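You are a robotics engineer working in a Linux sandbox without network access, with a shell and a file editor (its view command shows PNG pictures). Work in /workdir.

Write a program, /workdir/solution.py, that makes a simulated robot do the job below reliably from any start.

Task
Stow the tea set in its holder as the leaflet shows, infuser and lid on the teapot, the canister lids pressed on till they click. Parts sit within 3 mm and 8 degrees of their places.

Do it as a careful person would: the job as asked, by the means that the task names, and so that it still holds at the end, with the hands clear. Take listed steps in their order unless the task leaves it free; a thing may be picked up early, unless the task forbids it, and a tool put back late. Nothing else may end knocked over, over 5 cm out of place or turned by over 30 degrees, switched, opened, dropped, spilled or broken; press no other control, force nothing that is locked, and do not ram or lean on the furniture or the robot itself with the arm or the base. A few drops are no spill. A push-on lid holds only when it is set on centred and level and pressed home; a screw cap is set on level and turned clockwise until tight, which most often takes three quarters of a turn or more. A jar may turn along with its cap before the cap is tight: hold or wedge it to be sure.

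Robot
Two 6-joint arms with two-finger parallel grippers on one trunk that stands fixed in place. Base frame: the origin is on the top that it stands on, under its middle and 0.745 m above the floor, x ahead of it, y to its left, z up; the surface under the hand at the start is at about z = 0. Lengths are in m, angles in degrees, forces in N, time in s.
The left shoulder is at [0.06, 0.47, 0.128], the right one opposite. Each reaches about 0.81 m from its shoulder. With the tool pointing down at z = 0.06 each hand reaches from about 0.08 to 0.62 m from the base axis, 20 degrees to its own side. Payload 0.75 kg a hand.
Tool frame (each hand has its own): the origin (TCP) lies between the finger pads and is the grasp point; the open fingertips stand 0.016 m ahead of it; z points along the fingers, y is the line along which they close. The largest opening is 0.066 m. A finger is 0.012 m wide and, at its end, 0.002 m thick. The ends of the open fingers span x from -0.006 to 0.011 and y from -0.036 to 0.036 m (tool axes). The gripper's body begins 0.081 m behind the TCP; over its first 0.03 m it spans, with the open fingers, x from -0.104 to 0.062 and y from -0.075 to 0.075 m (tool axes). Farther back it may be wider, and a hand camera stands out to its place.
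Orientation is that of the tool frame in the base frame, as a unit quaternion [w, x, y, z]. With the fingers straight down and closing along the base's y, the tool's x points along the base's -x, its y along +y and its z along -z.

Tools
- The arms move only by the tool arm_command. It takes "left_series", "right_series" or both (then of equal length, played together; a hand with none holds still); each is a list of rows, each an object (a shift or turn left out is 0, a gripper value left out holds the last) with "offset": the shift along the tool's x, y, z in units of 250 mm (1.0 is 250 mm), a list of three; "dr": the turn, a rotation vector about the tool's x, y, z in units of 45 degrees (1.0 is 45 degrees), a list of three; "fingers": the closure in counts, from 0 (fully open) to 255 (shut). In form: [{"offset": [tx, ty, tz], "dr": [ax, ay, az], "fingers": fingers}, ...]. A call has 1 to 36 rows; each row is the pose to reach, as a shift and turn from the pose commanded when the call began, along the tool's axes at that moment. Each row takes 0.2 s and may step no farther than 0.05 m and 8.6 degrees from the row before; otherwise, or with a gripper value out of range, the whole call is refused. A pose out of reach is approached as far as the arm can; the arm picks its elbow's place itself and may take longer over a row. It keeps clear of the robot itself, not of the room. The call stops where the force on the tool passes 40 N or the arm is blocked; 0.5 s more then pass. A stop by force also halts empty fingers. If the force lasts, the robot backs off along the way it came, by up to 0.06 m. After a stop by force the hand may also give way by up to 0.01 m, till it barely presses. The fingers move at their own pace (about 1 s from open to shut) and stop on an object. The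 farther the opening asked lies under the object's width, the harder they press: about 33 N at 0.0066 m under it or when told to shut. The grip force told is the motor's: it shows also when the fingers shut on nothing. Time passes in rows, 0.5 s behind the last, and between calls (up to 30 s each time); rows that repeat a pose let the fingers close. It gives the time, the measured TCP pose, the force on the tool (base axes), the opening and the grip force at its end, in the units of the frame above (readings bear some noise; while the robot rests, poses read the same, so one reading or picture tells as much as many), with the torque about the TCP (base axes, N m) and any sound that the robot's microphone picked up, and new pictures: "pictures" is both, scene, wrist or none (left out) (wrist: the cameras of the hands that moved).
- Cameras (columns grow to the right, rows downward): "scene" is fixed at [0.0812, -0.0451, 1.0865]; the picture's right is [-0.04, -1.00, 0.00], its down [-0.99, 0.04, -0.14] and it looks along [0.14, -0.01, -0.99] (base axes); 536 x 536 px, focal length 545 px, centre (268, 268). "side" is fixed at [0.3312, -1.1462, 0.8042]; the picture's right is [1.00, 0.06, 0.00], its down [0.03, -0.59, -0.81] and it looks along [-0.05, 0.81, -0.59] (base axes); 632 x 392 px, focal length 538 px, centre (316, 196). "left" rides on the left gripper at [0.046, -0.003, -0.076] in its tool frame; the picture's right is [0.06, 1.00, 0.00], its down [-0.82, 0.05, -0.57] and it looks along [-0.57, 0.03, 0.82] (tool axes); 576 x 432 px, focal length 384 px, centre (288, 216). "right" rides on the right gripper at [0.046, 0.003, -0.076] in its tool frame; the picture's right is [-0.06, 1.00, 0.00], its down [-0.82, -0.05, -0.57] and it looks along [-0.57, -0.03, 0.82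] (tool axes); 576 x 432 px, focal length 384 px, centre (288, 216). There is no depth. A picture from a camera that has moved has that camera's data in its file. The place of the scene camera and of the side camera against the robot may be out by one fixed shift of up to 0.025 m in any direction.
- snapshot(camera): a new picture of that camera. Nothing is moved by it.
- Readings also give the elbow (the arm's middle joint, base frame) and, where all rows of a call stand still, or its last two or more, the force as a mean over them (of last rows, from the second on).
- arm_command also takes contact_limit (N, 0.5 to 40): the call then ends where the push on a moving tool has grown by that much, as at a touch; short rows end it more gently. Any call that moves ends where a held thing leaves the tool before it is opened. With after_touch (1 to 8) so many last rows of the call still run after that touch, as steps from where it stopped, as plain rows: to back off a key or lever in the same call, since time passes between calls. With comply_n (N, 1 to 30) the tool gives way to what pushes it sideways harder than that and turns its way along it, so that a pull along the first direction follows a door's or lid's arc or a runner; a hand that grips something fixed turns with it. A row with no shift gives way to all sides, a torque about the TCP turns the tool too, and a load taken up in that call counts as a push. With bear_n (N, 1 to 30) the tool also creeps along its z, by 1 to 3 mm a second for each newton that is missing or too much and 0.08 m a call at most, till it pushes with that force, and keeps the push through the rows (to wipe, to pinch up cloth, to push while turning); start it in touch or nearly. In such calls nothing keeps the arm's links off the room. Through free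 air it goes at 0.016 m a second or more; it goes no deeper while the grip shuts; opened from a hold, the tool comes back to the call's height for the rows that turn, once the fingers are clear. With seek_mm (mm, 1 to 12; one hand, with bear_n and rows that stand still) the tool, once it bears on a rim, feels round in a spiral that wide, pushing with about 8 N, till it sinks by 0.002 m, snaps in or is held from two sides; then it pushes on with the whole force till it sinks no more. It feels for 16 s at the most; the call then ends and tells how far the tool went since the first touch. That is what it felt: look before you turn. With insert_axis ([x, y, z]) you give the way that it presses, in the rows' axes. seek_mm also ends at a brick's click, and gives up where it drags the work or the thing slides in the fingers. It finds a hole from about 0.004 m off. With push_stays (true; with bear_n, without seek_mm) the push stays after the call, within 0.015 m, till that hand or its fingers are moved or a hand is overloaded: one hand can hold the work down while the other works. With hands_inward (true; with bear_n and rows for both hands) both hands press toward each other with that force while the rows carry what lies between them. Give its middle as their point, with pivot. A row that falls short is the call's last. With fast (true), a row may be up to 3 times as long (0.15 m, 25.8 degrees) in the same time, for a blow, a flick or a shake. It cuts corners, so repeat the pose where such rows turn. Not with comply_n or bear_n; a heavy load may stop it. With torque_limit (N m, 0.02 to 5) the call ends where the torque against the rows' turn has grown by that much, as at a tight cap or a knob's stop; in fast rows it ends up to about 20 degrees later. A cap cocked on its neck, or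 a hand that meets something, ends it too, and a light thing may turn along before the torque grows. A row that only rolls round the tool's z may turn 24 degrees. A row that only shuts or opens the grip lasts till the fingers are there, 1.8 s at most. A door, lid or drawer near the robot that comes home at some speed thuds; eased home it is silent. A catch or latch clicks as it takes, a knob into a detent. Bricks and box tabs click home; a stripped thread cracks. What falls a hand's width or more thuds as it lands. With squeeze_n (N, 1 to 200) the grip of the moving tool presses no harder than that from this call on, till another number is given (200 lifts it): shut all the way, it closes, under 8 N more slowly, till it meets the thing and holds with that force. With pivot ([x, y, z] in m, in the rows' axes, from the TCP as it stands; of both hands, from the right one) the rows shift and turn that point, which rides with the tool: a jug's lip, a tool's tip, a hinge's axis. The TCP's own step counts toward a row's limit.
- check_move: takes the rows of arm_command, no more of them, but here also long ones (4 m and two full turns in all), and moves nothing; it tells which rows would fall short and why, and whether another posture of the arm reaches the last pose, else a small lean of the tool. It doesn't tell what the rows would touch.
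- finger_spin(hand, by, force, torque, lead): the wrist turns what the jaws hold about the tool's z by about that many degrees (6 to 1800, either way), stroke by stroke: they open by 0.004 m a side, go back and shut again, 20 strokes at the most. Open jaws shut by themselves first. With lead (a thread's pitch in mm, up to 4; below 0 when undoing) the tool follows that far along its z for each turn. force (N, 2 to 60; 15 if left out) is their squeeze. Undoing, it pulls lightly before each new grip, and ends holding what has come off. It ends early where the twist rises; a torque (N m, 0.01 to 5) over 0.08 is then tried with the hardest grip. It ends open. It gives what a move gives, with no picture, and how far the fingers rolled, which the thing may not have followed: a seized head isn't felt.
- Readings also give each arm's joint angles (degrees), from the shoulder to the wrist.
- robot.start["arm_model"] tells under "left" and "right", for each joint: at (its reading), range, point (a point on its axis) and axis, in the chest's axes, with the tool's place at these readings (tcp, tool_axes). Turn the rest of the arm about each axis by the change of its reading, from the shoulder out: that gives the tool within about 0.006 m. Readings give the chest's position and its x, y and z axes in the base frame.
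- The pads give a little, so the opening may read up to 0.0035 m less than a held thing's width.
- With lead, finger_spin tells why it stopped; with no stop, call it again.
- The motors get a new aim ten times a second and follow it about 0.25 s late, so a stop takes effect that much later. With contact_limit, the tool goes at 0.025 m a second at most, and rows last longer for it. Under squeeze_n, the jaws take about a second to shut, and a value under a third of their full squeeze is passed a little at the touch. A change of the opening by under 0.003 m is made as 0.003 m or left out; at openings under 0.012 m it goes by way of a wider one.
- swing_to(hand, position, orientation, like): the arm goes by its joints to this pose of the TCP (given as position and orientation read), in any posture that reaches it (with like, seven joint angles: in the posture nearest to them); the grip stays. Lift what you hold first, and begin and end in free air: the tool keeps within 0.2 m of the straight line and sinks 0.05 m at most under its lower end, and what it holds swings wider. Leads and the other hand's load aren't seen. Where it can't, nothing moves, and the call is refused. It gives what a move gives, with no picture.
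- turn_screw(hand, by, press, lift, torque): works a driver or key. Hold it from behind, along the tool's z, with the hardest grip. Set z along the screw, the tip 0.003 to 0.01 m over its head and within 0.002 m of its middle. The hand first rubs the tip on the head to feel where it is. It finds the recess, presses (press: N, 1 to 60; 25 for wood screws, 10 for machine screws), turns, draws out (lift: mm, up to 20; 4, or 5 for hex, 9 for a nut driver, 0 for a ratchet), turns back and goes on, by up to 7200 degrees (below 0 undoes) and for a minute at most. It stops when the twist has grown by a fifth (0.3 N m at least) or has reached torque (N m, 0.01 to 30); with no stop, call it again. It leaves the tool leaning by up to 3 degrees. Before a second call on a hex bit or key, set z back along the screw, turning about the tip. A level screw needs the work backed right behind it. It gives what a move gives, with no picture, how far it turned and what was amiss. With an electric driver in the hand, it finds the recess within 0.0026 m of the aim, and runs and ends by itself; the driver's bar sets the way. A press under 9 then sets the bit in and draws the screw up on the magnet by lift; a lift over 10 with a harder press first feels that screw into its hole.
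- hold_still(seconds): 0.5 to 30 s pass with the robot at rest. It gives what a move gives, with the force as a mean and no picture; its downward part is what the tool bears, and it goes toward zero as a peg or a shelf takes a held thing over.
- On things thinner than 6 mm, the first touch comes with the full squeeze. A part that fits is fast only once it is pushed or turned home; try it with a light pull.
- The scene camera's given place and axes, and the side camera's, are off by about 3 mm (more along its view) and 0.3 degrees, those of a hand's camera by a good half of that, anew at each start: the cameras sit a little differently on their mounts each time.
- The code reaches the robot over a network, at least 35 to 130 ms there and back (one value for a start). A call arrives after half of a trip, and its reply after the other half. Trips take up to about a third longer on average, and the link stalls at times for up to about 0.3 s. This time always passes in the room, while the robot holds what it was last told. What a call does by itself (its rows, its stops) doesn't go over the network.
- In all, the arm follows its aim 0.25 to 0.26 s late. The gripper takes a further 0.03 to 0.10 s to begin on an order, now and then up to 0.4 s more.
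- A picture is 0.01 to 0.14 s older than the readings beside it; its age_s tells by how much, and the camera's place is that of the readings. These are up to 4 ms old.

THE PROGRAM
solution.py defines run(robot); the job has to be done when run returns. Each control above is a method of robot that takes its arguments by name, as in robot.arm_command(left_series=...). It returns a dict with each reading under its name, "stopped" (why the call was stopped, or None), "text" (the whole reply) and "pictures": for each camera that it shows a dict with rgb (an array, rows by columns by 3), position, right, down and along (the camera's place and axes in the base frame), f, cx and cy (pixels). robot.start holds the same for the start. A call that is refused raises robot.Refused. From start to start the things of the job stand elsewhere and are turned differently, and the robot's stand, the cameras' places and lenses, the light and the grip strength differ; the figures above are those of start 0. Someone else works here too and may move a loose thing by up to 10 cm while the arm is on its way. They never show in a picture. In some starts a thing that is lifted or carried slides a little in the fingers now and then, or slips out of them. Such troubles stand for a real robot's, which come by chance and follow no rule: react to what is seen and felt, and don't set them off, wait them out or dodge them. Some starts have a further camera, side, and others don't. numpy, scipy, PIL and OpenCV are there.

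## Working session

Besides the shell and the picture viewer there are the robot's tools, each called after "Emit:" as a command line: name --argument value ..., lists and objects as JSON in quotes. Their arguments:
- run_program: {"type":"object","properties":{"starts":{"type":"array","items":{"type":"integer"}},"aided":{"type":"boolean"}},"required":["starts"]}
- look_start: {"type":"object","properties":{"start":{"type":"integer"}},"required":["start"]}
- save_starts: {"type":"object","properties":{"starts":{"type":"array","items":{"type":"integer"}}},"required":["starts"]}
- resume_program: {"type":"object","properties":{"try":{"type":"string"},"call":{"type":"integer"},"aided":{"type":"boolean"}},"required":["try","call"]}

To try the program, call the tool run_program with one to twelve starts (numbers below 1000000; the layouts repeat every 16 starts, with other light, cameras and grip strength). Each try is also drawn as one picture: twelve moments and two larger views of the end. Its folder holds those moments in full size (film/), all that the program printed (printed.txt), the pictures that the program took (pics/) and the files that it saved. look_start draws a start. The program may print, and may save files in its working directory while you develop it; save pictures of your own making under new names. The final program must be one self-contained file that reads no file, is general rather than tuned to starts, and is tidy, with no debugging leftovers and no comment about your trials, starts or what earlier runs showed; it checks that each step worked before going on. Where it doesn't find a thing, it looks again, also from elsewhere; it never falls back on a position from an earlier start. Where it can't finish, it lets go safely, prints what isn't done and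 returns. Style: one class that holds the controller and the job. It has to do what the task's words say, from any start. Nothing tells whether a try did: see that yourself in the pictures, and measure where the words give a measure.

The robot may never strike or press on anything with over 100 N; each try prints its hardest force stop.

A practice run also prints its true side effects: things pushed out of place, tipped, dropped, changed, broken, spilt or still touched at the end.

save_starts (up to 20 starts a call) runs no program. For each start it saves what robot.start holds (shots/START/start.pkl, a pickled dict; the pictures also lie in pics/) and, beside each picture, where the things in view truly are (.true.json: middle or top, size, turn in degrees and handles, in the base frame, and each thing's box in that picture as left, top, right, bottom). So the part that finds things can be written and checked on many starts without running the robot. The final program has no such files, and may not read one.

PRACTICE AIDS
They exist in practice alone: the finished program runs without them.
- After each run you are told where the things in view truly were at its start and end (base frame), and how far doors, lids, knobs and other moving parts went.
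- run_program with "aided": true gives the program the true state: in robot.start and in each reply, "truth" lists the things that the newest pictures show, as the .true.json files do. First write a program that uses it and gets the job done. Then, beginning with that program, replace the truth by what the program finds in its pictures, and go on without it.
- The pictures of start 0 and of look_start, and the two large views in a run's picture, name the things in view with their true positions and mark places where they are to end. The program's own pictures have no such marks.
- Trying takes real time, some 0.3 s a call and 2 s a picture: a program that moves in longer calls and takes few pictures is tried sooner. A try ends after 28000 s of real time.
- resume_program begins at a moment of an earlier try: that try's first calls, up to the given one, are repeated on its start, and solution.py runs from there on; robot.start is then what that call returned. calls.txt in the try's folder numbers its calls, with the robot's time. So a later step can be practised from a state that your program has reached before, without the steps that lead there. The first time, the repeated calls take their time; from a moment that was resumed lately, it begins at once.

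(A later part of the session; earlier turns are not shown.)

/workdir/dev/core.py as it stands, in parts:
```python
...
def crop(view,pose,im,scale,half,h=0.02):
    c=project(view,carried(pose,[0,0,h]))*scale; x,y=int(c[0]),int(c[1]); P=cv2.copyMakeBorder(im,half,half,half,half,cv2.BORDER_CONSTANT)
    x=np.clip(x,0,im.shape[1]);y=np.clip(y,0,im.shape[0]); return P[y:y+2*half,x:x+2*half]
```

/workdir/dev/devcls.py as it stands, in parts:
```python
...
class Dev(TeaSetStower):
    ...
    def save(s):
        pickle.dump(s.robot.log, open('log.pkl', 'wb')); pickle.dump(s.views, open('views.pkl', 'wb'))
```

Emit:
run_program --starts '[100,101,102,103,104,105,106,107,108,109,110,111]'

```text
start 100: the program ran to its end; ended at 877 s after 549 calls; force stops 0; side effects: none; picture: runs/032_start100/film.png
truly, at the start (base frame, m): tea set holder middle [0.36, -0.038, 0.015], turned -90.0 degrees; tasting cup middle [0.148, 0.295, 0.018], turned -165.0 degrees; aroma cup middle [0.109, 0.219, 0.025], turned 19.0 degrees; tasting cup middle [0.462, 0.415, 0.018], turned -153.0 degrees; aroma cup middle [0.131, 0.09, 0.025], turned 5.0 degrees; tasting cup middle [0.117, -0.083, 0.018], turned -131.0 degrees; aroma cup middle [0.427, -0.268, 0.025], turned 28.0 degrees; tasting cup middle [0.126, -0.328, 0.018], turned 67.0 degrees; aroma cup middle [0.33, -0.521, 0.025], turned -36.0 degrees; clay teapot middle [0.321, 0.229, 0.023], turned -11.0 degrees; tea infuser middle [0.222, 0.306, 0.019], turned -176.0 degrees; teapot lid middle [0.4, 0.321, 0.013], turned -88.0 degrees; tea pitcher middle [0.226, -0.302, 0.03], turned 6.0 degrees; black tea canister middle [0.324, -0.343, 0.03], turned 116.0 degrees; gold tea canister middle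 [0.478, -0.36, 0.03], turned 166.0 degrees; pair of tea tongs middle [0.195, -0.029, 0.008], turned -104.0 degrees
truly, at the end (base frame, m): tea set holder middle [0.36, -0.038, 0.015], turned -90.0 degrees; tasting cup middle [0.31, 0.0, 0.034], turned 121.0 degrees; aroma cup middle [0.37, 0.073, 0.037], turned 95.0 degrees; tasting cup middle [0.31, 0.073, 0.034], turned -167.0 degrees; aroma cup middle [0.371, -0.001, 0.037], turned -26.0 degrees; tasting cup middle [0.312, -0.074, 0.034], turned 168.0 degrees; aroma cup middle [0.371, -0.074, 0.037], turned 13.0 degrees; tasting cup middle [0.313, -0.148, 0.034], turned 8.0 degrees; aroma cup middle [0.373, -0.149, 0.037], turned -5.0 degrees; clay teapot middle [0.435, 0.007, 0.035], turned -90.0 degrees; tea infuser middle [0.435, 0.009, 0.048], turned 169.0 degrees; teapot lid middle [0.435, 0.009, 0.073], turned -103.0 degrees; tea pitcher middle [0.436, -0.087, 0.042], turned -89.0 degrees; black tea canister middle [0.435, 0.093, 0.042], turned 118.0 degrees; gold tea canister middle [0.438, -0.166, 0.042], turned -179.0 degrees; pair of tea tongs middle [0.264, -0.04, 0.032], turned -90.0 degrees
The tea set is stowed.

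start 101: the program ran to its end; ended at 920 s after 579 calls; force stops 0; side effects: none; picture: runs/032_start101/film.png
truly, at the start (base frame, m): tea set holder middle [0.377, -0.088, 0.015], turned -91.0 degrees; tasting cup middle [0.11, 0.193, 0.018], turned 13.0 degrees; aroma cup middle [0.2, -0.023, 0.025], turned -59.0 degrees; tasting cup middle [0.292, 0.153, 0.018], turned 30.0 degrees; aroma cup middle [0.421, 0.148, 0.025], turned -130.0 degrees; tasting cup middle [0.376, -0.592, 0.018], turned -136.0 degrees; aroma cup middle [0.336, -0.352, 0.025], turned -115.0 degrees; tasting cup middle [0.029, -0.279, 0.018], turned 88.0 degrees; aroma cup middle [0.273, -0.316, 0.025], turned 94.0 degrees; clay teapot middle [0.209, 0.433, 0.023], turned 44.0 degrees; tea infuser middle [0.251, 0.256, 0.019], turned 175.0 degrees; teapot lid middle [0.453, 0.26, 0.013], turned -166.0 degrees; tea pitcher middle [0.201, -0.184, 0.03], turned 82.0 degrees; black tea canister middle [0.183, -0.258, 0.03], turned 124.0 degrees; gold tea canister middle [0.537, -0.396, 0.03], turned -88.0 degrees; pair of tea tongs middle [0.143, 0.077, 0.008], turned 161.0 degrees
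truly, at the end (base frame, m): tea set holder middle [0.377, -0.088, 0.015], turned -91.0 degrees; tasting cup middle [0.329, 0.022, 0.034], turned 56.0 degrees; aroma cup middle [0.389, -0.051, 0.037], turned -105.0 degrees; tasting cup middle [0.329, -0.051, 0.034], turned 44.0 degrees; aroma cup middle [0.388, 0.023, 0.037], turned -98.0 degrees; tasting cup middle [0.325, -0.198, 0.034], turned -92.0 degrees; aroma cup middle [0.386, -0.199, 0.037], turned -131.0 degrees; tasting cup middle [0.328, -0.124, 0.034], turned 27.0 degrees; aroma cup middle [0.388, -0.126, 0.037], turned 79.0 degrees; clay teapot middle [0.452, -0.045, 0.035], turned -91.0 degrees; tea infuser middle [0.451, -0.043, 0.048], turned -149.0 degrees; teapot lid middle [0.451, -0.043, 0.073], turned -36.0 degrees; tea pitcher middle [0.453, -0.139, 0.042], turned -90.0 degrees; black tea canister middle [0.454, 0.042, 0.042], turned -42.0 degrees; gold tea canister middle [0.452, -0.218, 0.042], turned -72.0 degrees; pair of tea tongs middle [0.28, -0.086, 0.032], turned -91.0 degrees
The tea set is stowed.

start 102: the program ran to its end; ended at 940 s after 592 calls; force stops 0; side effects: none; picture: runs/032_start102/film.png
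truly, at the start (base frame, m): tea set holder middle [0.353, 0.036, 0.015], turned -96.0 degrees; tasting cup middle [0.234, 0.284, 0.018], turned 124.0 degrees; aroma cup middle [0.146, 0.284, 0.025], turned -70.0 degrees; tasting cup middle [0.101, 0.183, 0.018], turned 75.0 degrees; aroma cup middle [0.272, 0.362, 0.025], turned 59.0 degrees; tasting cup middle [0.013, -0.314, 0.018], turned 141.0 degrees; aroma cup middle [0.192, -0.2, 0.025], turned 145.0 degrees; tasting cup middle [0.109, -0.22, 0.018], turned -142.0 degrees; aroma cup middle [0.124, 0.014, 0.025], turned -173.0 degrees; clay teapot middle [0.383, 0.33, 0.023], turned 28.0 degrees; tea infuser middle [0.225, 0.462, 0.019], turned -149.0 degrees; teapot lid middle [0.368, 0.431, 0.013], turned -56.0 degrees; tea pitcher middle [0.114, -0.09, 0.03], turned 79.0 degrees; black tea canister middle [0.218, -0.448, 0.03], turned 159.0 degrees; gold tea canister middle [0.265, -0.275, 0.03], turned -171.0 degrees; pair of tea tongs middle [0.179, 0.041, 0.008], turned -85.0 degrees
truly, at the end (base frame, m): tea set holder middle [0.353, 0.036, 0.015], turned -96.0 degrees; tasting cup middle [0.317, 0.151, 0.034], turned 132.0 degrees; aroma cup middle [0.369, 0.071, 0.037], turned -31.0 degrees; tasting cup middle [0.31, 0.079, 0.034], turned 114.0 degrees; aroma cup middle [0.376, 0.145, 0.037], turned 68.0 degrees; tasting cup middle [0.292, -0.069, 0.034], turned 75.0 degrees; aroma cup middle [0.353, -0.075, 0.037], turned 92.0 degrees; tasting cup middle [0.3, 0.003, 0.034], turned 166.0 degrees; aroma cup middle [0.36, -0.002, 0.037], turned 166.0 degrees; clay teapot middle [0.434, 0.071, 0.035], turned -97.0 degrees; tea infuser middle [0.434, 0.074, 0.048], turned 174.0 degrees;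 teapot lid middle [0.434, 0.074, 0.073], turned -108.0 degrees; tea pitcher middle [0.423, -0.023, 0.042], turned -96.0 degrees; black tea canister middle [0.444, 0.157, 0.042], turned -147.0 degrees; gold tea canister middle [0.414, -0.101, 0.042], turned -162.0 degrees; pair of tea tongs middle [0.258, 0.048, 0.032], turned -96.0 degrees
The tea set is stowed.

start 103: the program ran to its end; ended at 840 s after 549 calls; force stops 0; side effects: none; picture: runs/032_start103/film.png
truly, at the start (base frame, m): tea set holder middle [0.383, 0.122, 0.015], turned -88.0 degrees; tasting cup middle [0.233, 0.439, 0.018], turned -85.0 degrees; aroma cup middle [0.194, 0.334, 0.025], turned 47.0 degrees; tasting cup middle [0.102, 0.322, 0.018], turned -45.0 degrees; aroma cup middle [0.505, 0.475, 0.025], turned 68.0 degrees; tasting cup middle [0.193, -0.297, 0.018], turned -136.0 degrees; aroma cup middle [0.404, -0.141, 0.025], turned -14.0 degrees; tasting cup middle [0.216, -0.146, 0.018], turned -98.0 degrees; aroma cup middle [0.307, -0.182, 0.025], turned -3.0 degrees; clay teapot middle [0.365, 0.371, 0.023], turned 139.0 degrees; tea infuser middle [0.154, 0.57, 0.019], turned -101.0 degrees; teapot lid middle [0.407, 0.482, 0.013], turned 180.0 degrees; tea pitcher middle [0.292, -0.105, 0.03], turned -73.0 degrees; black tea canister middle [0.094, -0.294, 0.03], turned -28.0 degrees; gold tea canister middle [0.5, -0.23, 0.03], turned -56.0 degrees; pair of tea tongs middle [0.062, 0.157, 0.008], turned 82.0 degrees
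truly, at the end (base frame, m): tea set holder middle [0.383, 0.122, 0.015], turned -88.0 degrees; tasting cup middle [0.331, 0.231, 0.034], turned -99.0 degrees; aroma cup middle [0.392, 0.159, 0.037], turned 79.0 degrees; tasting cup middle [0.334, 0.158, 0.034], turned 4.0 degrees; aroma cup middle [0.391, 0.233, 0.037], turned 55.0 degrees; tasting cup middle [0.338, 0.01, 0.034], turned -150.0 degrees; aroma cup middle [0.394, 0.086, 0.037], turned 18.0 degrees; tasting cup middle [0.335, 0.082, 0.034], turned -66.0 degrees; aroma cup middle [0.397, 0.012, 0.037], turned -16.0 degrees; clay teapot middle [0.459, 0.17, 0.035], turned -89.0 degrees; tea infuser middle [0.457, 0.173, 0.048], turned 125.0 degrees; teapot lid middle [0.458, 0.173, 0.073], turned 150.0 degrees; tea pitcher middle [0.46, 0.072, 0.042], turned -88.0 degrees; black tea canister middle [0.456, 0.253, 0.042], turned -12.0 degrees; gold tea canister middle [0.463, -0.006, 0.042], turned -39.0 degrees; pair of tea tongs middle [0.288, 0.12, 0.032], turned -88.0 degrees
The tea set is stowed.

start 104: the program ran to its end; ended at 864 s after 556 calls; force stops 0; side effects: none; picture: runs/032_start104/film.png
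truly, at the start (base frame, m): tea set holder middle [0.35, -0.047, 0.015], turned -88.0 degrees; tasting cup middle [0.402, 0.321, 0.018], turned 15.0 degrees; aroma cup middle [0.301, 0.3, 0.025], turned 8.0 degrees; tasting cup middle [0.136, 0.072, 0.018], turned 115.0 degrees; aroma cup middle [0.059, 0.148, 0.025], turned 29.0 degrees; tasting cup middle [0.198, -0.565, 0.018], turned -176.0 degrees; aroma cup middle [0.192, -0.453, 0.025], turned 110.0 degrees; tasting cup middle [0.207, -0.388, 0.018], turned -99.0 degrees; aroma cup middle [0.458, -0.468, 0.025], turned -88.0 degrees; clay teapot middle [0.216, 0.203, 0.023], turned -72.0 degrees; tea infuser middle [0.115, 0.248, 0.019], turned -163.0 degrees; teapot lid middle [0.473, 0.226, 0.013], turned 139.0 degrees; tea pitcher middle [0.395, -0.324, 0.03], turned -103.0 degrees; black tea canister middle [0.125, -0.209, 0.03], turned -173.0 degrees; gold tea canister middle [0.491, -0.404, 0.03], turned 178.0 degrees; pair of tea tongs middle [0.129, -0.063, 0.008], turned -165.0 degrees
truly, at the end (base frame, m): tea set holder middle [0.35, -0.047, 0.015], turned -88.0 degrees; tasting cup middle [0.297, 0.062, 0.034], turned 2.0 degrees; aroma cup middle [0.357, 0.063, 0.037], turned 26.0 degrees; tasting cup middle [0.3, -0.012, 0.034], turned 163.0 degrees; aroma cup middle [0.36, -0.008, 0.037], turned 107.0 degrees; tasting cup middle [0.306, -0.158, 0.034], turned -98.0 degrees; aroma cup middle [0.364, -0.082, 0.037], turned 98.0 degrees; tasting cup middle [0.303, -0.086, 0.034], turned -82.0 degrees; aroma cup middle [0.365, -0.156, 0.037], turned -71.0 degrees; clay teapot middle [0.424, 0.002, 0.035], turned -88.0 degrees; tea infuser middle [0.425, 0.004, 0.048], turned 123.0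 degrees; teapot lid middle [0.426, 0.004, 0.073], turned 126.0 degrees; tea pitcher middle [0.428, -0.095, 0.042], turned -87.0 degrees; black tea canister middle [0.421, 0.087, 0.042], turned -155.0 degrees; gold tea canister middle [0.431, -0.174, 0.042], turned -149.0 degrees; pair of tea tongs middle [0.255, -0.049, 0.032], turned -88.0 degrees
The tea set is stowed.

start 105: the program ran to its end; ended at 1049 s after 664 calls; force stops 0; side effects: none; picture: runs/032_start105/film.png
truly, at the start (base frame, m): tea set holder middle [0.325, 0.001, 0.015], turned -87.0 degrees; tasting cup middle [0.214, 0.228, 0.018], turned 15.0 degrees; aroma cup middle [0.121, 0.164, 0.025], turned 170.0 degrees; tasting cup middle [0.005, 0.235, 0.018], turned -29.0 degrees; aroma cup middle [0.334, 0.528, 0.025], turned 2.0 degrees; tasting cup middle [0.148, -0.178, 0.018], turned -21.0 degrees; aroma cup middle [0.425, -0.211, 0.025], turned -86.0 degrees; tasting cup middle [0.125, -0.077, 0.018], turned 72.0 degrees; aroma cup middle [0.397, -0.359, 0.025], turned -105.0 degrees; clay teapot middle [0.459, 0.387, 0.023], turned 9.0 degrees; tea infuser middle [0.354, 0.228, 0.019], turned -140.0 degrees; teapot lid middle [0.482, 0.27, 0.013], turned 179.0 degrees; tea pitcher middle [0.044, -0.287, 0.03], turned -29.0 degrees; black tea canister middle [0.188, -0.29, 0.03], turned 173.0 degrees; gold tea canister middle [0.43, -0.285, 0.03], turned -94.0 degrees; pair of tea tongs middle [0.1, 0.05, 0.008], turned -63.0 degrees
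truly, at the end (base frame, m): tea set holder middle [0.325, 0.001, 0.015], turned -87.0 degrees; tasting cup middle [0.275, 0.036, 0.034], turned 33.0 degrees; aroma cup middle [0.334, 0.038, 0.037], turned -126.0 degrees; tasting cup middle [0.271, 0.108, 0.034], turned 49.0 degrees; aroma cup middle [0.33, 0.112, 0.037], turned -25.0 degrees; tasting cup middle [0.283, -0.112, 0.034], turned -64.0 degrees; aroma cup middle [0.34, -0.035, 0.037], turned -83.0 degrees; tasting cup middle [0.279, -0.038, 0.034], turned 31.0 degrees; aroma cup middle [0.342, -0.109, 0.037], turned -102.0 degrees; clay teapot middle [0.399, 0.049, 0.035], turned -87.0 degrees; tea infuser middle [0.4, 0.053, 0.048], turned -153.0 degrees; teapot lid middle [0.4, 0.054, 0.073], turned 140.0 degrees; tea pitcher middle [0.403, -0.047, 0.042], turned -87.0 degrees; black tea canister middle [0.395, 0.135, 0.042], turned -154.0 degrees; gold tea canister middle [0.408, -0.124, 0.042], turned -76.0 degrees; pair of tea tongs middle [0.23, -0.005, 0.032], turned -87.0 degrees
The tea set is stowed.

start 106: the program ran to its end; ended at 889 s after 555 calls; force stops 0; side effects: none; picture: runs/032_start106/film.png
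truly, at the start (base frame, m): tea set holder middle [0.347, 0.02, 0.015], turned -90.0 degrees; tasting cup middle [0.28, 0.399, 0.018], turned -83.0 degrees; aroma cup middle [0.121, 0.208, 0.025], turned -97.0 degrees; tasting cup middle [0.166, 0.047, 0.018], turned -129.0 degrees; aroma cup middle [0.322, 0.337, 0.025], turned 95.0 degrees; tasting cup middle [0.288, -0.504, 0.018], turned -135.0 degrees; aroma cup middle [0.393, -0.266, 0.025], turned 60.0 degrees; tasting cup middle [0.299, -0.273, 0.018], turned 99.0 degrees; aroma cup middle [0.19, -0.408, 0.025], turned -54.0 degrees; clay teapot middle [0.488, 0.371, 0.023], turned -47.0 degrees; tea infuser middle [0.215, 0.488, 0.019], turned 134.0 degrees; teapot lid middle [0.404, 0.259, 0.013], turned 46.0 degrees; tea pitcher middle [0.078, -0.335, 0.03], turned 45.0 degrees; black tea canister middle [0.096, -0.125, 0.03], turned 91.0 degrees; gold tea canister middle [0.556, -0.292, 0.03], turned 145.0 degrees; pair of tea tongs middle [0.026, 0.211, 0.008], turned 65.0 degrees
truly, at the end (base frame, m): tea set holder middle [0.347, 0.02, 0.015], turned -90.0 degrees; tasting cup middle [0.298, 0.13, 0.034], turned -99.0 degrees; aroma cup middle [0.359, 0.057, 0.037], turned -36.0 degrees; tasting cup middle [0.298, 0.057, 0.034], turned -98.0 degrees; aroma cup middle [0.358, 0.131, 0.037], turned 110.0 degrees; tasting cup middle [0.299, -0.09, 0.034], turned -75.0 degrees; aroma cup middle [0.357, -0.017, 0.037], turned 45.0 degrees; tasting cup middle [0.298, -0.016, 0.034], turned 99.0 degrees; aroma cup middle [0.359, -0.09, 0.037], turned -83.0 degrees; clay teapot middle [0.424, 0.064, 0.035], turned -90.0 degrees; tea infuser middle [0.424, 0.067, 0.048], turned 90.0 degrees; teapot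 lid middle [0.425, 0.066, 0.073], turned 31.0 degrees; tea pitcher middle [0.424, -0.031, 0.042], turned -90.0 degrees; black tea canister middle [0.423, 0.15, 0.042], turned 121.0 degrees; gold tea canister middle [0.424, -0.109, 0.042], turned 160.0 degrees; pair of tea tongs middle [0.25, 0.021, 0.032], turned -90.0 degrees
The tea set is stowed.

start 107: the program ran to its end; ended at 847 s after 524 calls; force stops 0; side effects: none; picture: runs/032_start107/film.png
truly, at the start (base frame, m): tea set holder middle [0.376, 0.125, 0.015], turned -91.0 degrees; tasting cup middle [0.213, 0.57, 0.018], turned -158.0 degrees; aroma cup middle [0.33, 0.414, 0.025], turned -30.0 degrees; tasting cup middle [0.105, 0.293, 0.018], turned -144.0 degrees; aroma cup middle [0.203, 0.373, 0.025], turned 134.0 degrees; tasting cup middle [0.413, -0.374, 0.018], turned -121.0 degrees; aroma cup middle [0.259, -0.28, 0.025], turned -99.0 degrees; tasting cup middle [0.376, -0.159, 0.018], turned 160.0 degrees; aroma cup middle [0.48, -0.188, 0.025], turned 150.0 degrees; clay teapot middle [0.481, 0.372, 0.023], turned 76.0 degrees; tea infuser middle [0.205, 0.472, 0.019], turned -35.0 degrees; teapot lid middle [0.317, 0.583, 0.013], turned -53.0 degrees; tea pitcher middle [0.108, -0.142, 0.03], turned 63.0 degrees; black tea canister middle [0.193, -0.06, 0.03], turned 24.0 degrees; gold tea canister middle [0.182, 0.112, 0.03], turned -1.0 degrees; pair of tea tongs middle [0.07, 0.151, 0.008], turned 68.0 degrees
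truly, at the end (base frame, m): tea set holder middle [0.376, 0.125, 0.015], turned -91.0 degrees; tasting cup middle [0.329, 0.237, 0.034], turned 141.0 degrees; aroma cup middle [0.389, 0.235, 0.037], turned -30.0 degrees; tasting cup middle [0.328, 0.163, 0.034], turned -101.0 degrees; aroma cup middle [0.387, 0.162, 0.037], turned 148.0 degrees; tasting cup middle [0.326, 0.015, 0.034], turned -91.0 degrees; aroma cup middle [0.386, 0.014, 0.037], turned -115.0 degrees; tasting cup middle [0.327, 0.089, 0.034], turned 159.0 degrees; aroma cup middle [0.388, 0.088, 0.037], turned 149.0 degrees; clay teapot middle [0.453, 0.168, 0.035], turned -90.0 degrees; tea infuser middle [0.454, 0.172, 0.048], turned -87.0 degrees; teapot lid middle [0.455, 0.173, 0.073], turned -112.0 degrees; tea pitcher middle [0.452, 0.074, 0.042], turned -91.0 degrees; black tea canister middle [0.454, 0.254, 0.042], turned 39.0 degrees; gold tea canister middle [0.451, -0.005, 0.042], turned -18.0 degrees; pair of tea tongs middle [0.28, 0.125, 0.032], turned -91.0 degrees
The tea set is stowed.

start 108: the program ran to its end; ended at 907 s after 599 calls; force stops 0; side effects: none; picture: runs/032_start108/film.png
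truly, at the start (base frame, m): tea set holder middle [0.348, 0.113, 0.015], turned -89.0 degrees; tasting cup middle [0.134, 0.582, 0.018], turned 14.0 degrees; aroma cup middle [0.228, 0.373, 0.025], turned -137.0 degrees; tasting cup middle [0.21, 0.529, 0.018], turned -179.0 degrees; aroma cup middle [0.09, 0.147, 0.025], turned -72.0 degrees; tasting cup middle [0.444, -0.144, 0.018], turned 0.0 degrees; aroma cup middle [0.189, -0.047, 0.025], turned 24.0 degrees; tasting cup middle [0.226, -0.122, 0.018], turned 120.0 degrees; aroma cup middle [0.101, -0.018, 0.025], turned 164.0 degrees; clay teapot middle [0.48, 0.522, 0.023], turned 45.0 degrees; tea infuser middle [0.412, 0.381, 0.019], turned 110.0 degrees; teapot lid middle [0.107, 0.229, 0.013], turned 7.0 degrees; tea pitcher middle [0.067, -0.122, 0.03], turned -163.0 degrees; black tea canister middle [0.103, -0.21, 0.03], turned -144.0 degrees; gold tea canister middle [0.254, -0.238, 0.03], turned -168.0 degrees; pair of tea tongs middle [0.186, 0.141, 0.008], turned -84.0 degrees
truly, at the end (base frame, m): tea set holder middle [0.349, 0.113, 0.015], turned -89.0 degrees; tasting cup middle [0.296, 0.222, 0.034], turned -45.0 degrees; aroma cup middle [0.356, 0.223, 0.037], turned -121.0 degrees; tasting cup middle [0.298, 0.148, 0.034], turned 138.0 degrees; aroma cup middle [0.359, 0.149, 0.037], turned 3.0 degrees; tasting cup middle [0.303, 0.001, 0.034], turned -14.0 degrees; aroma cup middle [0.362, 0.001, 0.037], turned 55.0 degrees; tasting cup middle [0.3, 0.075, 0.034], turned 106.0 degrees; aroma cup middle [0.36, 0.075, 0.037], turned 180.0 degrees; clay teapot middle [0.425, 0.158, 0.035], turned -89.0 degrees; tea infuser middle [0.425, 0.161, 0.048], turned 80.0 degrees; teapot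 lid middle [0.425, 0.161, 0.073], turned 52.0 degrees; tea pitcher middle [0.427, 0.065, 0.042], turned -89.0 degrees; black tea canister middle [0.422, 0.244, 0.042], turned -127.0 degrees; gold tea canister middle [0.428, -0.015, 0.042], turned -169.0 degrees; pair of tea tongs middle [0.253, 0.11, 0.032], turned -88.0 degrees
The tea set is stowed.

start 109: the program ran to its end; ended at 975 s after 647 calls; force stops 0; side effects: none; picture: runs/032_start109/film.png
truly, at the start (base frame, m): tea set holder middle [0.357, 0.013, 0.015], turned -95.0 degrees; tasting cup middle [0.324, 0.378, 0.018], turned 160.0 degrees; aroma cup middle [0.084, 0.083, 0.025], turned 45.0 degrees; tasting cup middle [0.063, 0.306, 0.018], turned -174.0 degrees; aroma cup middle [0.099, -0.154, 0.025], turned -17.0 degrees; tasting cup middle [0.332, -0.229, 0.018], turned -71.0 degrees; aroma cup middle [0.469, -0.211, 0.025], turned -177.0 degrees; tasting cup middle [0.161, -0.071, 0.018], turned 16.0 degrees; aroma cup middle [0.186, -0.362, 0.025], turned 108.0 degrees; clay teapot middle [0.433, 0.27, 0.023], turned -108.0 degrees; tea infuser middle [0.339, 0.287, 0.019], turned -93.0 degrees; teapot lid middle [0.223, 0.394, 0.013], turned 24.0 degrees; tea pitcher middle [0.162, 0.032, 0.03], turned -163.0 degrees; black tea canister middle [0.128, -0.275, 0.03], turned -103.0 degrees; gold tea canister middle [0.532, -0.272, 0.03], turned 169.0 degrees; pair of tea tongs middle [0.154, 0.202, 0.008], turned 113.0 degrees
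truly, at the end (base frame, m): tea set holder middle [0.357, 0.013, 0.015], turned -95.0 degrees; tasting cup middle [0.316, 0.127, 0.034], turned 140.0 degrees; aroma cup middle [0.378, 0.123, 0.037], turned 101.0 degrees; tasting cup middle [0.312, 0.054, 0.034], turned -118.0 degrees; aroma cup middle [0.366, -0.024, 0.037], turned -96.0 degrees; tasting cup middle [0.3, -0.094, 0.034], turned -75.0 degrees; aroma cup middle [0.371, 0.05, 0.037], turned -167.0 degrees; tasting cup middle [0.305, -0.021, 0.034], turned 56.0 degrees; aroma cup middle [0.36, -0.098, 0.037], turned 73.0 degrees; clay teapot middle [0.435, 0.053, 0.035], turned -94.0 degrees; tea infuser middle [0.434, 0.055, 0.048], turned -111.0 degrees; teapot lid middle [0.434, 0.055, 0.073], turned 5.0 degrees; tea pitcher middle [0.429, -0.045, 0.042], turned -95.0 degrees; black tea canister middle [0.443, 0.136, 0.042], turned -92.0 degrees; gold tea canister middle [0.423, -0.123, 0.042], turned -167.0 degrees; pair of tea tongs middle [0.26, 0.022, 0.032], turned -94.0 degrees
The tea set is stowed.

start 110: the program ran to its end; ended at 882 s after 570 calls; force stops 0; side effects: none; picture: runs/032_start110/film.png
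truly, at the start (base frame, m): tea set holder middle [0.357, 0.108, 0.015], turned -99.0 degrees; tasting cup middle [0.243, 0.495, 0.018], turned -119.0 degrees; aroma cup middle [0.157, 0.308, 0.025], turned -152.0 degrees; tasting cup middle [0.474, 0.509, 0.018], turned -30.0 degrees; aroma cup middle [0.106, 0.206, 0.025], turned -32.0 degrees; tasting cup middle [0.343, -0.353, 0.018], turned -37.0 degrees; aroma cup middle [0.107, -0.111, 0.025], turned -170.0 degrees; tasting cup middle [0.551, -0.168, 0.018], turned -127.0 degrees; aroma cup middle [0.169, -0.331, 0.025], turned 145.0 degrees; clay teapot middle [0.414, 0.394, 0.023], turned 41.0 degrees; tea infuser middle [0.233, 0.349, 0.019], turned -98.0 degrees; teapot lid middle [0.266, 0.419, 0.013], turned -156.0 degrees; tea pitcher middle [0.354, -0.139, 0.03], turned 86.0 degrees; black tea canister middle [0.203, -0.14, 0.03], turned -149.0 degrees; gold tea canister middle [0.436, -0.163, 0.03], turned 175.0 degrees; pair of tea tongs middle [0.138, 0.015, 0.008], turned 64.0 degrees
truly, at the end (base frame, m): tea set holder middle [0.357, 0.108, 0.015], turned -99.0 degrees; tasting cup middle [0.314, 0.152, 0.034], turned -159.0 degrees; aroma cup middle [0.386, 0.215, 0.037], turned -116.0 degrees; tasting cup middle [0.326, 0.225, 0.034], turned -70.0 degrees; aroma cup middle [0.375, 0.143, 0.037], turned 19.0 degrees; tasting cup middle [0.291, 0.008, 0.034], turned -46.0 degrees; aroma cup middle [0.362, 0.07, 0.037], turned -149.0 degrees; tasting cup middle [0.304, 0.08, 0.034], turned -104.0 degrees; aroma cup middle [0.35, -0.002, 0.037], turned -165.0 degrees; clay teapot middle [0.439, 0.139, 0.035], turned -100.0 degrees; tea infuser middle [0.44, 0.142, 0.048], turned -110.0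 degrees; teapot lid middle [0.44, 0.142, 0.073], turned 178.0 degrees; tea pitcher middle [0.424, 0.047, 0.042], turned -100.0 degrees; black tea canister middle [0.454, 0.224, 0.042], turned -128.0 degrees; gold tea canister middle [0.411, -0.032, 0.042], turned -179.0 degrees; pair of tea tongs middle [0.262, 0.125, 0.032], turned -100.0 degrees
The tea set is stowed.

start 111: the program ran to its end; ended at 946 s after 610 calls; force stops 0; side effects: none; picture: runs/032_start111/film.png
truly, at the start (base frame, m): tea set holder middle [0.366, 0.124, 0.015], turned -91.0 degrees; tasting cup middle [0.313, 0.402, 0.018], turned 77.0 degrees; aroma cup middle [0.202, 0.565, 0.025], turned 90.0 degrees; tasting cup middle [0.078, 0.305, 0.018], turned 37.0 degrees; aroma cup middle [0.153, 0.312, 0.025], turned 56.0 degrees; tasting cup middle [0.287, -0.142, 0.018], turned 170.0 degrees; aroma cup middle [0.474, -0.19, 0.025], turned 133.0 degrees; tasting cup middle [0.072, 0.127, 0.018], turned -55.0 degrees; aroma cup middle [0.184, -0.092, 0.025], turned 114.0 degrees; clay teapot middle [0.341, 0.559, 0.023], turned -63.0 degrees; tea infuser middle [0.433, 0.335, 0.019], turned 152.0 degrees; teapot lid middle [0.46, 0.458, 0.013], turned -86.0 degrees; tea pitcher middle [0.286, -0.345, 0.03], turned -158.0 degrees; black tea canister middle [0.139, -0.284, 0.03], turned 28.0 degrees; gold tea canister middle [0.458, -0.311, 0.03], turned -3.0 degrees; pair of tea tongs middle [0.158, 0.149, 0.008], turned 76.0 degrees
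truly, at the end (base frame, m): tea set holder middle [0.366, 0.124, 0.015], turned -91.0 degrees; tasting cup middle [0.318, 0.235, 0.034], turned 61.0 degrees; aroma cup middle [0.379, 0.234, 0.037], turned 44.0 degrees; tasting cup middle [0.318, 0.162, 0.034], turned 81.0 degrees; aroma cup middle [0.377, 0.16, 0.037], turned 101.0 degrees; tasting cup middle [0.314, 0.014, 0.034], turned 138.0 degrees; aroma cup middle [0.374, 0.013, 0.037], turned 133.0 degrees; tasting cup middle [0.318, 0.088, 0.034], turned -11.0 degrees; aroma cup middle [0.377, 0.087, 0.037], turned 143.0 degrees; clay teapot middle [0.443, 0.167, 0.035], turned -91.0 degrees; tea infuser middle [0.444, 0.171, 0.048], turned 134.0 degrees; teapot lid middle [0.444, 0.171, 0.073], turned -118.0 degrees; tea pitcher middle [0.442, 0.072, 0.042], turned -91.0 degrees; black tea canister middle [0.445, 0.253, 0.042], turned 57.0 degrees; gold tea canister middle [0.44, -0.007, 0.042], turned 26.0 degrees; pair of tea tongs middle [0.271, 0.127, 0.032], turned -91.0 degrees
The tea set is stowed.
```

```bash
cd /workdir; cat > dev/judge.py <<'E'
"rows: start, holder x y yaw, then x y (mm) of the 8 cups, teapot, infuser, lid, pitcher, black, gold, tongs, and yaw of teapot, pitcher, tongs"
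import sys,numpy as np
ROW=(111,37,-37,-111); cups=np.array([(x,y) for x in (-49,11) for y in ROW],float)
rest=np.array([(76,48-2.4),(76,48),(76,48),(76,-51),(76,130),(76,-130),(-96,0)],float); names=['cup']*8+['teapot','infuser','lid','pitcher','black','gold','tongs']
for l in sys.stdin:
    if not l.strip(): continue
    v=np.array(l.split(),float); P=v[4:34].reshape(-1,2)-v[1:3]; best=None
    for a in np.radians(v[3]+90+np.linspace(-.5,.5,11)):
        Q=P@np.array([[np.cos(a),-np.sin(a)],[np.sin(a),np.cos(a)]]); D=np.linalg.norm(Q[:8,None]-cups,axis=2)
        e=np.r_[D.min(1),np.linalg.norm(Q[8:]-rest,axis=1)]
        if best is None or e@e<best[0]: best=(e@e,e,len(set(D.argmin(1))))
    e=best[1]; print(int(v[0]),'pockets',best[2],'worst',[(names[i],round(float(e[i]),1)) for i in np.argsort(-e)[:3]],'yaw off',v[34:]-v[3])
E
python dev/judge.py <<'E'
100 360 -38 -90 310 0 370 73 310 73 371 -1 312 -74 371 -74 313 -148 373 -149 435 7 435 9 435 9 436 -87 435 93 438 -166 264 -40 -90 -89 -90
101 377 -88 -91 329 22 389 -51 329 -51 388 23 325 -198 386 -199 328 -124 388 -126 452 -45 451 -43 451 -43 453 -139 454 42 452 -218 280 -86 -91 -90 -91
102 353 36 -96 317 151 369 71 310 79 376 145 292 -69 353 -75 300 3 360 -2 434 71 434 74 434 74 423 -23 444 157 414 -101 258 48 -97 -96 -96
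103 383 122 -88 331 231 392 159 334 158 391 233 338 10 394 86 335 82 397 12 459 170 457 173 458 173 460 72 456 253 463 -6 288 120 -89 -88 -88
104 350 -47 -88 297 62 357 63 300 -12 360 -8 306 -158 364 -82 303 -86 365 -156 424 2 425 4 426 4 428 -95 421 87 431 -174 255 -49 -88 -87 -88
105 325 1 -87 275 36 334 38 271 108 330 112 283 -112 340 -35 279 -38 342 -109 399 49 400 53 400 54 403 -47 395 135 408 -124 230 -5 -87 -87 -87
106 347 20 -90 298 130 359 57 298 57 358 131 299 -90 357 -17 298 -16 359 -90 424 64 424 67 425 66 424 -31 423 150 424 -109 250 21 -90 -90 -90
107 376 125 -91 329 237 389 235 328 163 387 162 326 15 386 14 327 89 388 88 453 168 454 172 455 173 452 74 454 254 451 -5 280 125 -90 -91 -91
108 349 113 -89 296 222 356 223 298 148 359 149 303 1 362 1 300 75 360 75 425 158 425 161 425 161 427 65 422 244 428 -15 253 110 -89 -89 -88
109 357 13 -95 316 127 378 123 312 54 366 -24 300 -94 371 50 305 -21 360 -98 435 53 434 55 434 55 429 -45 443 136 423 -123 260 22 -94 -95 -94
110 357 108 -99 314 152 386 215 326 225 375 143 291 8 362 70 304 80 350 -2 439 139 440 142 440 142 424 47 454 224 411 -32 262 125 -100 -100 -100
111 366 124 -91 318 235 379 234 318 162 377 160 314 14 374 13 318 88 377 87 443 167 444 171 444 171 442 72 445 253 440 -7 271 127 -91 -91 -91
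E
ls runs/032_start100 runs/032_start100/film; ls runs/032_start100/pics | tail -3; head -3 runs/032_start100/calls.txt; grep -v -E "arm_command$|snapshot$|swing_to$" runs/032_start10[59]/calls.txt | head
```

```text
100 pockets 8 worst [('lid', 1.8), ('infuser', 1.8), ('cup', 1.8)] yaw off [0. 1. 0.]
101 pockets 8 worst [('lid', 3.3), ('infuser', 3.3), ('teapot', 2.3)] yaw off [0. 1. 0.]
102 pockets 8 worst [('cup', 1.8), ('teapot', 1.7), ('cup', 1.7)] yaw off [-1.  0.  0.]
103 pockets 8 worst [('cup', 1.6), ('teapot', 1.3), ('black', 1.3)] yaw off [-1.  0.  0.]
104 pockets 8 worst [('cup', 2.2), ('cup', 1.9), ('tongs', 1.9)] yaw off [0. 1. 0.]
105 pockets 8 worst [('cup', 2.1), ('lid', 1.9), ('infuser', 1.6)] yaw off [0. 0. 0.]
106 pockets 8 worst [('lid', 2.7), ('teapot', 1.7), ('gold', 1.7)] yaw off [0. 0. 0.]
107 pockets 8 worst [('lid', 2.6), ('teapot', 1.7), ('cup', 1.5)] yaw off [1. 0. 0.]
108 pockets 8 worst [('teapot', 2.5), ('infuser', 2.0), ('lid', 2.0)] yaw off [0. 0. 1.]
109 pockets 8 worst [('lid', 2.5), ('infuser', 2.5), ('tongs', 2.0)] yaw off [1. 0. 1.]
110 pockets 8 worst [('pitcher', 1.9), ('cup', 1.5), ('teapot', 1.5)] yaw off [-1. -1. -1.]
111 pockets 8 worst [('cup', 1.7), ('tongs', 1.5), ('cup', 1.5)] yaw off [0. 0. 0.]
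runs/032_start100:
calls.txt
film
film.png
pics
printed.txt
solution.py

runs/032_start100/film:
00_0s.png
01_37s.png
02_76s.png
03_106s.png
04_151s.png
05_218s.png
06_312s.png
07_413s.png
08_566s.png
09_662s.png
10_779s.png
11_877s.png
594_right.png
596_right.json
596_right.png
1 1.1 s swing_to
2 2.9 s arm_command
3 3.7 s swing_to
```

View /workdir/runs/032_start105/film.png

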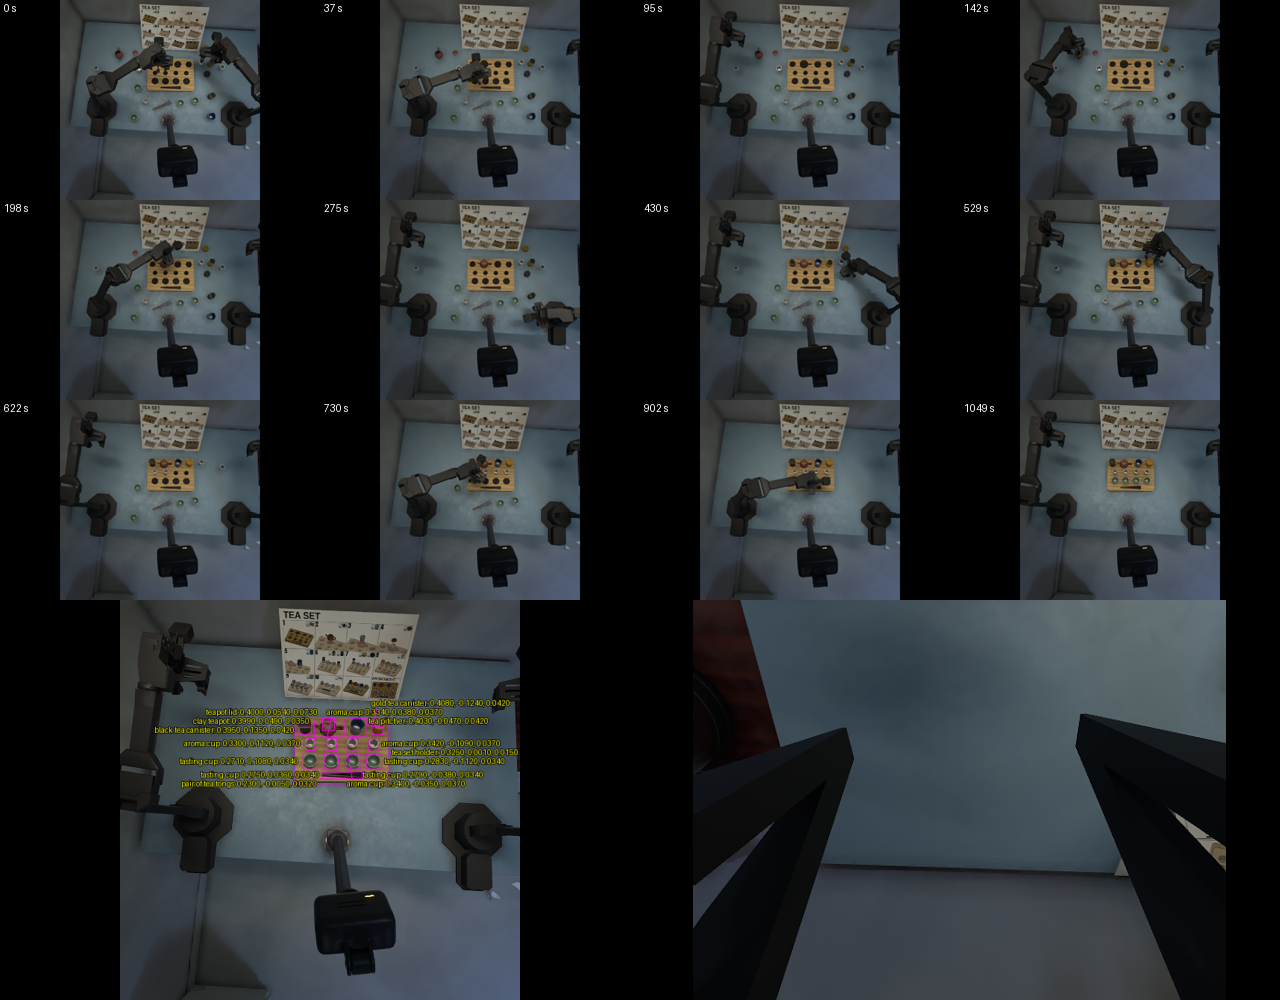

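```bash
cd /workdir; python - <<'E'
from PIL import Image
a=Image.open('start0/pics/000_scene.png').convert('RGB'); b=Image.open('start0/pics/000_side.png').convert('RGB'); print(a.size,b.size)
W=Image.new('RGB',(1700,900)); W.paste(a.crop((90,110,430,290)).resize((1700,900),Image.LANCZOS),(0,0)); W.save('v/a.png')
b.resize((1580,980),Image.LANCZOS).save('v/b.png')
E
cat shots/0/pics/000_scene.true.json | head -c 1500
```

```text
(536, 536) (632, 392)
{"time_s": 0.0, "things": [{"name": "tea set holder", "centre": [0.347, 0.02, 0.015], "size": [0.33, 0.236, 0.03], "yaw": -90.0, "tilt": 0, "foot_top_z": [0.0, 0.03], "box": [145, 152, 318, 278]}, {"name": "tasting cup", "centre": [0.003, 0.323, 0.018], "size": [0.049, 0.049, 0.036], "yaw": 171.0, "tilt": 0, "foot_top_z": [0.0, 0.036], "box": [58, 388, 89, 415]}, {"name": "aroma cup", "centre": [0.091, 0.307, 0.025], "size": [0.033, 0.033, 0.05], "yaw": 47.0, "tilt": 0, "foot_top_z": [0.0, 0.05], "box": [69, 343, 94, 362]}, {"name": "tasting cup", "centre": [0.203, 0.278, 0.018], "size": [0.049, 0.049, 0.036], "yaw": 6.0, "tilt": 0, "foot_top_z": [0.0, 0.036], "box": [83, 279, 112, 305]}, {"name": "aroma cup", "centre": [0.181, 0.074, 0.025], "size": [0.033, 0.033, 0.05], "yaw": 17.0, "tilt": 0, "foot_top_z": [0.0, 0.05], "box": [195, 290, 214, 309]}, {"name": "tasting cup", "centre": [0.226, -0.249, 0.018], "size": [0.049, 0.049, 0.036], "yaw": -35.0, "tilt": 0, "foot_top_z": [0.0, 0.036], "box": [359, 255, 387, 282]}, {"name": "aroma cup", "centre": [0.541, -0.303, 0.025], "size": [0.033, 0.033, 0.05], "yaw": 108.0, "tilt": 0, "foot_top_z": [0.0, 0.05], "box": [378, 99, 399, 124]}, {"name": "tasting cup", "centre": [0.223, -0.441, 0.018], "size": [0.049, 0.049, 0.036], "yaw": -53.0, "tilt": 0, "foot_top_z": [0.0, 0.036],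 "box": [457, 253, 487, 279]}, {"name": "aroma cup", "centre": [0.401, -0.303, 0.025], "size": [0.033, 0.033, 0.05], "yaw": 118.0, "tilt": 0, "foot_top_z": 
```

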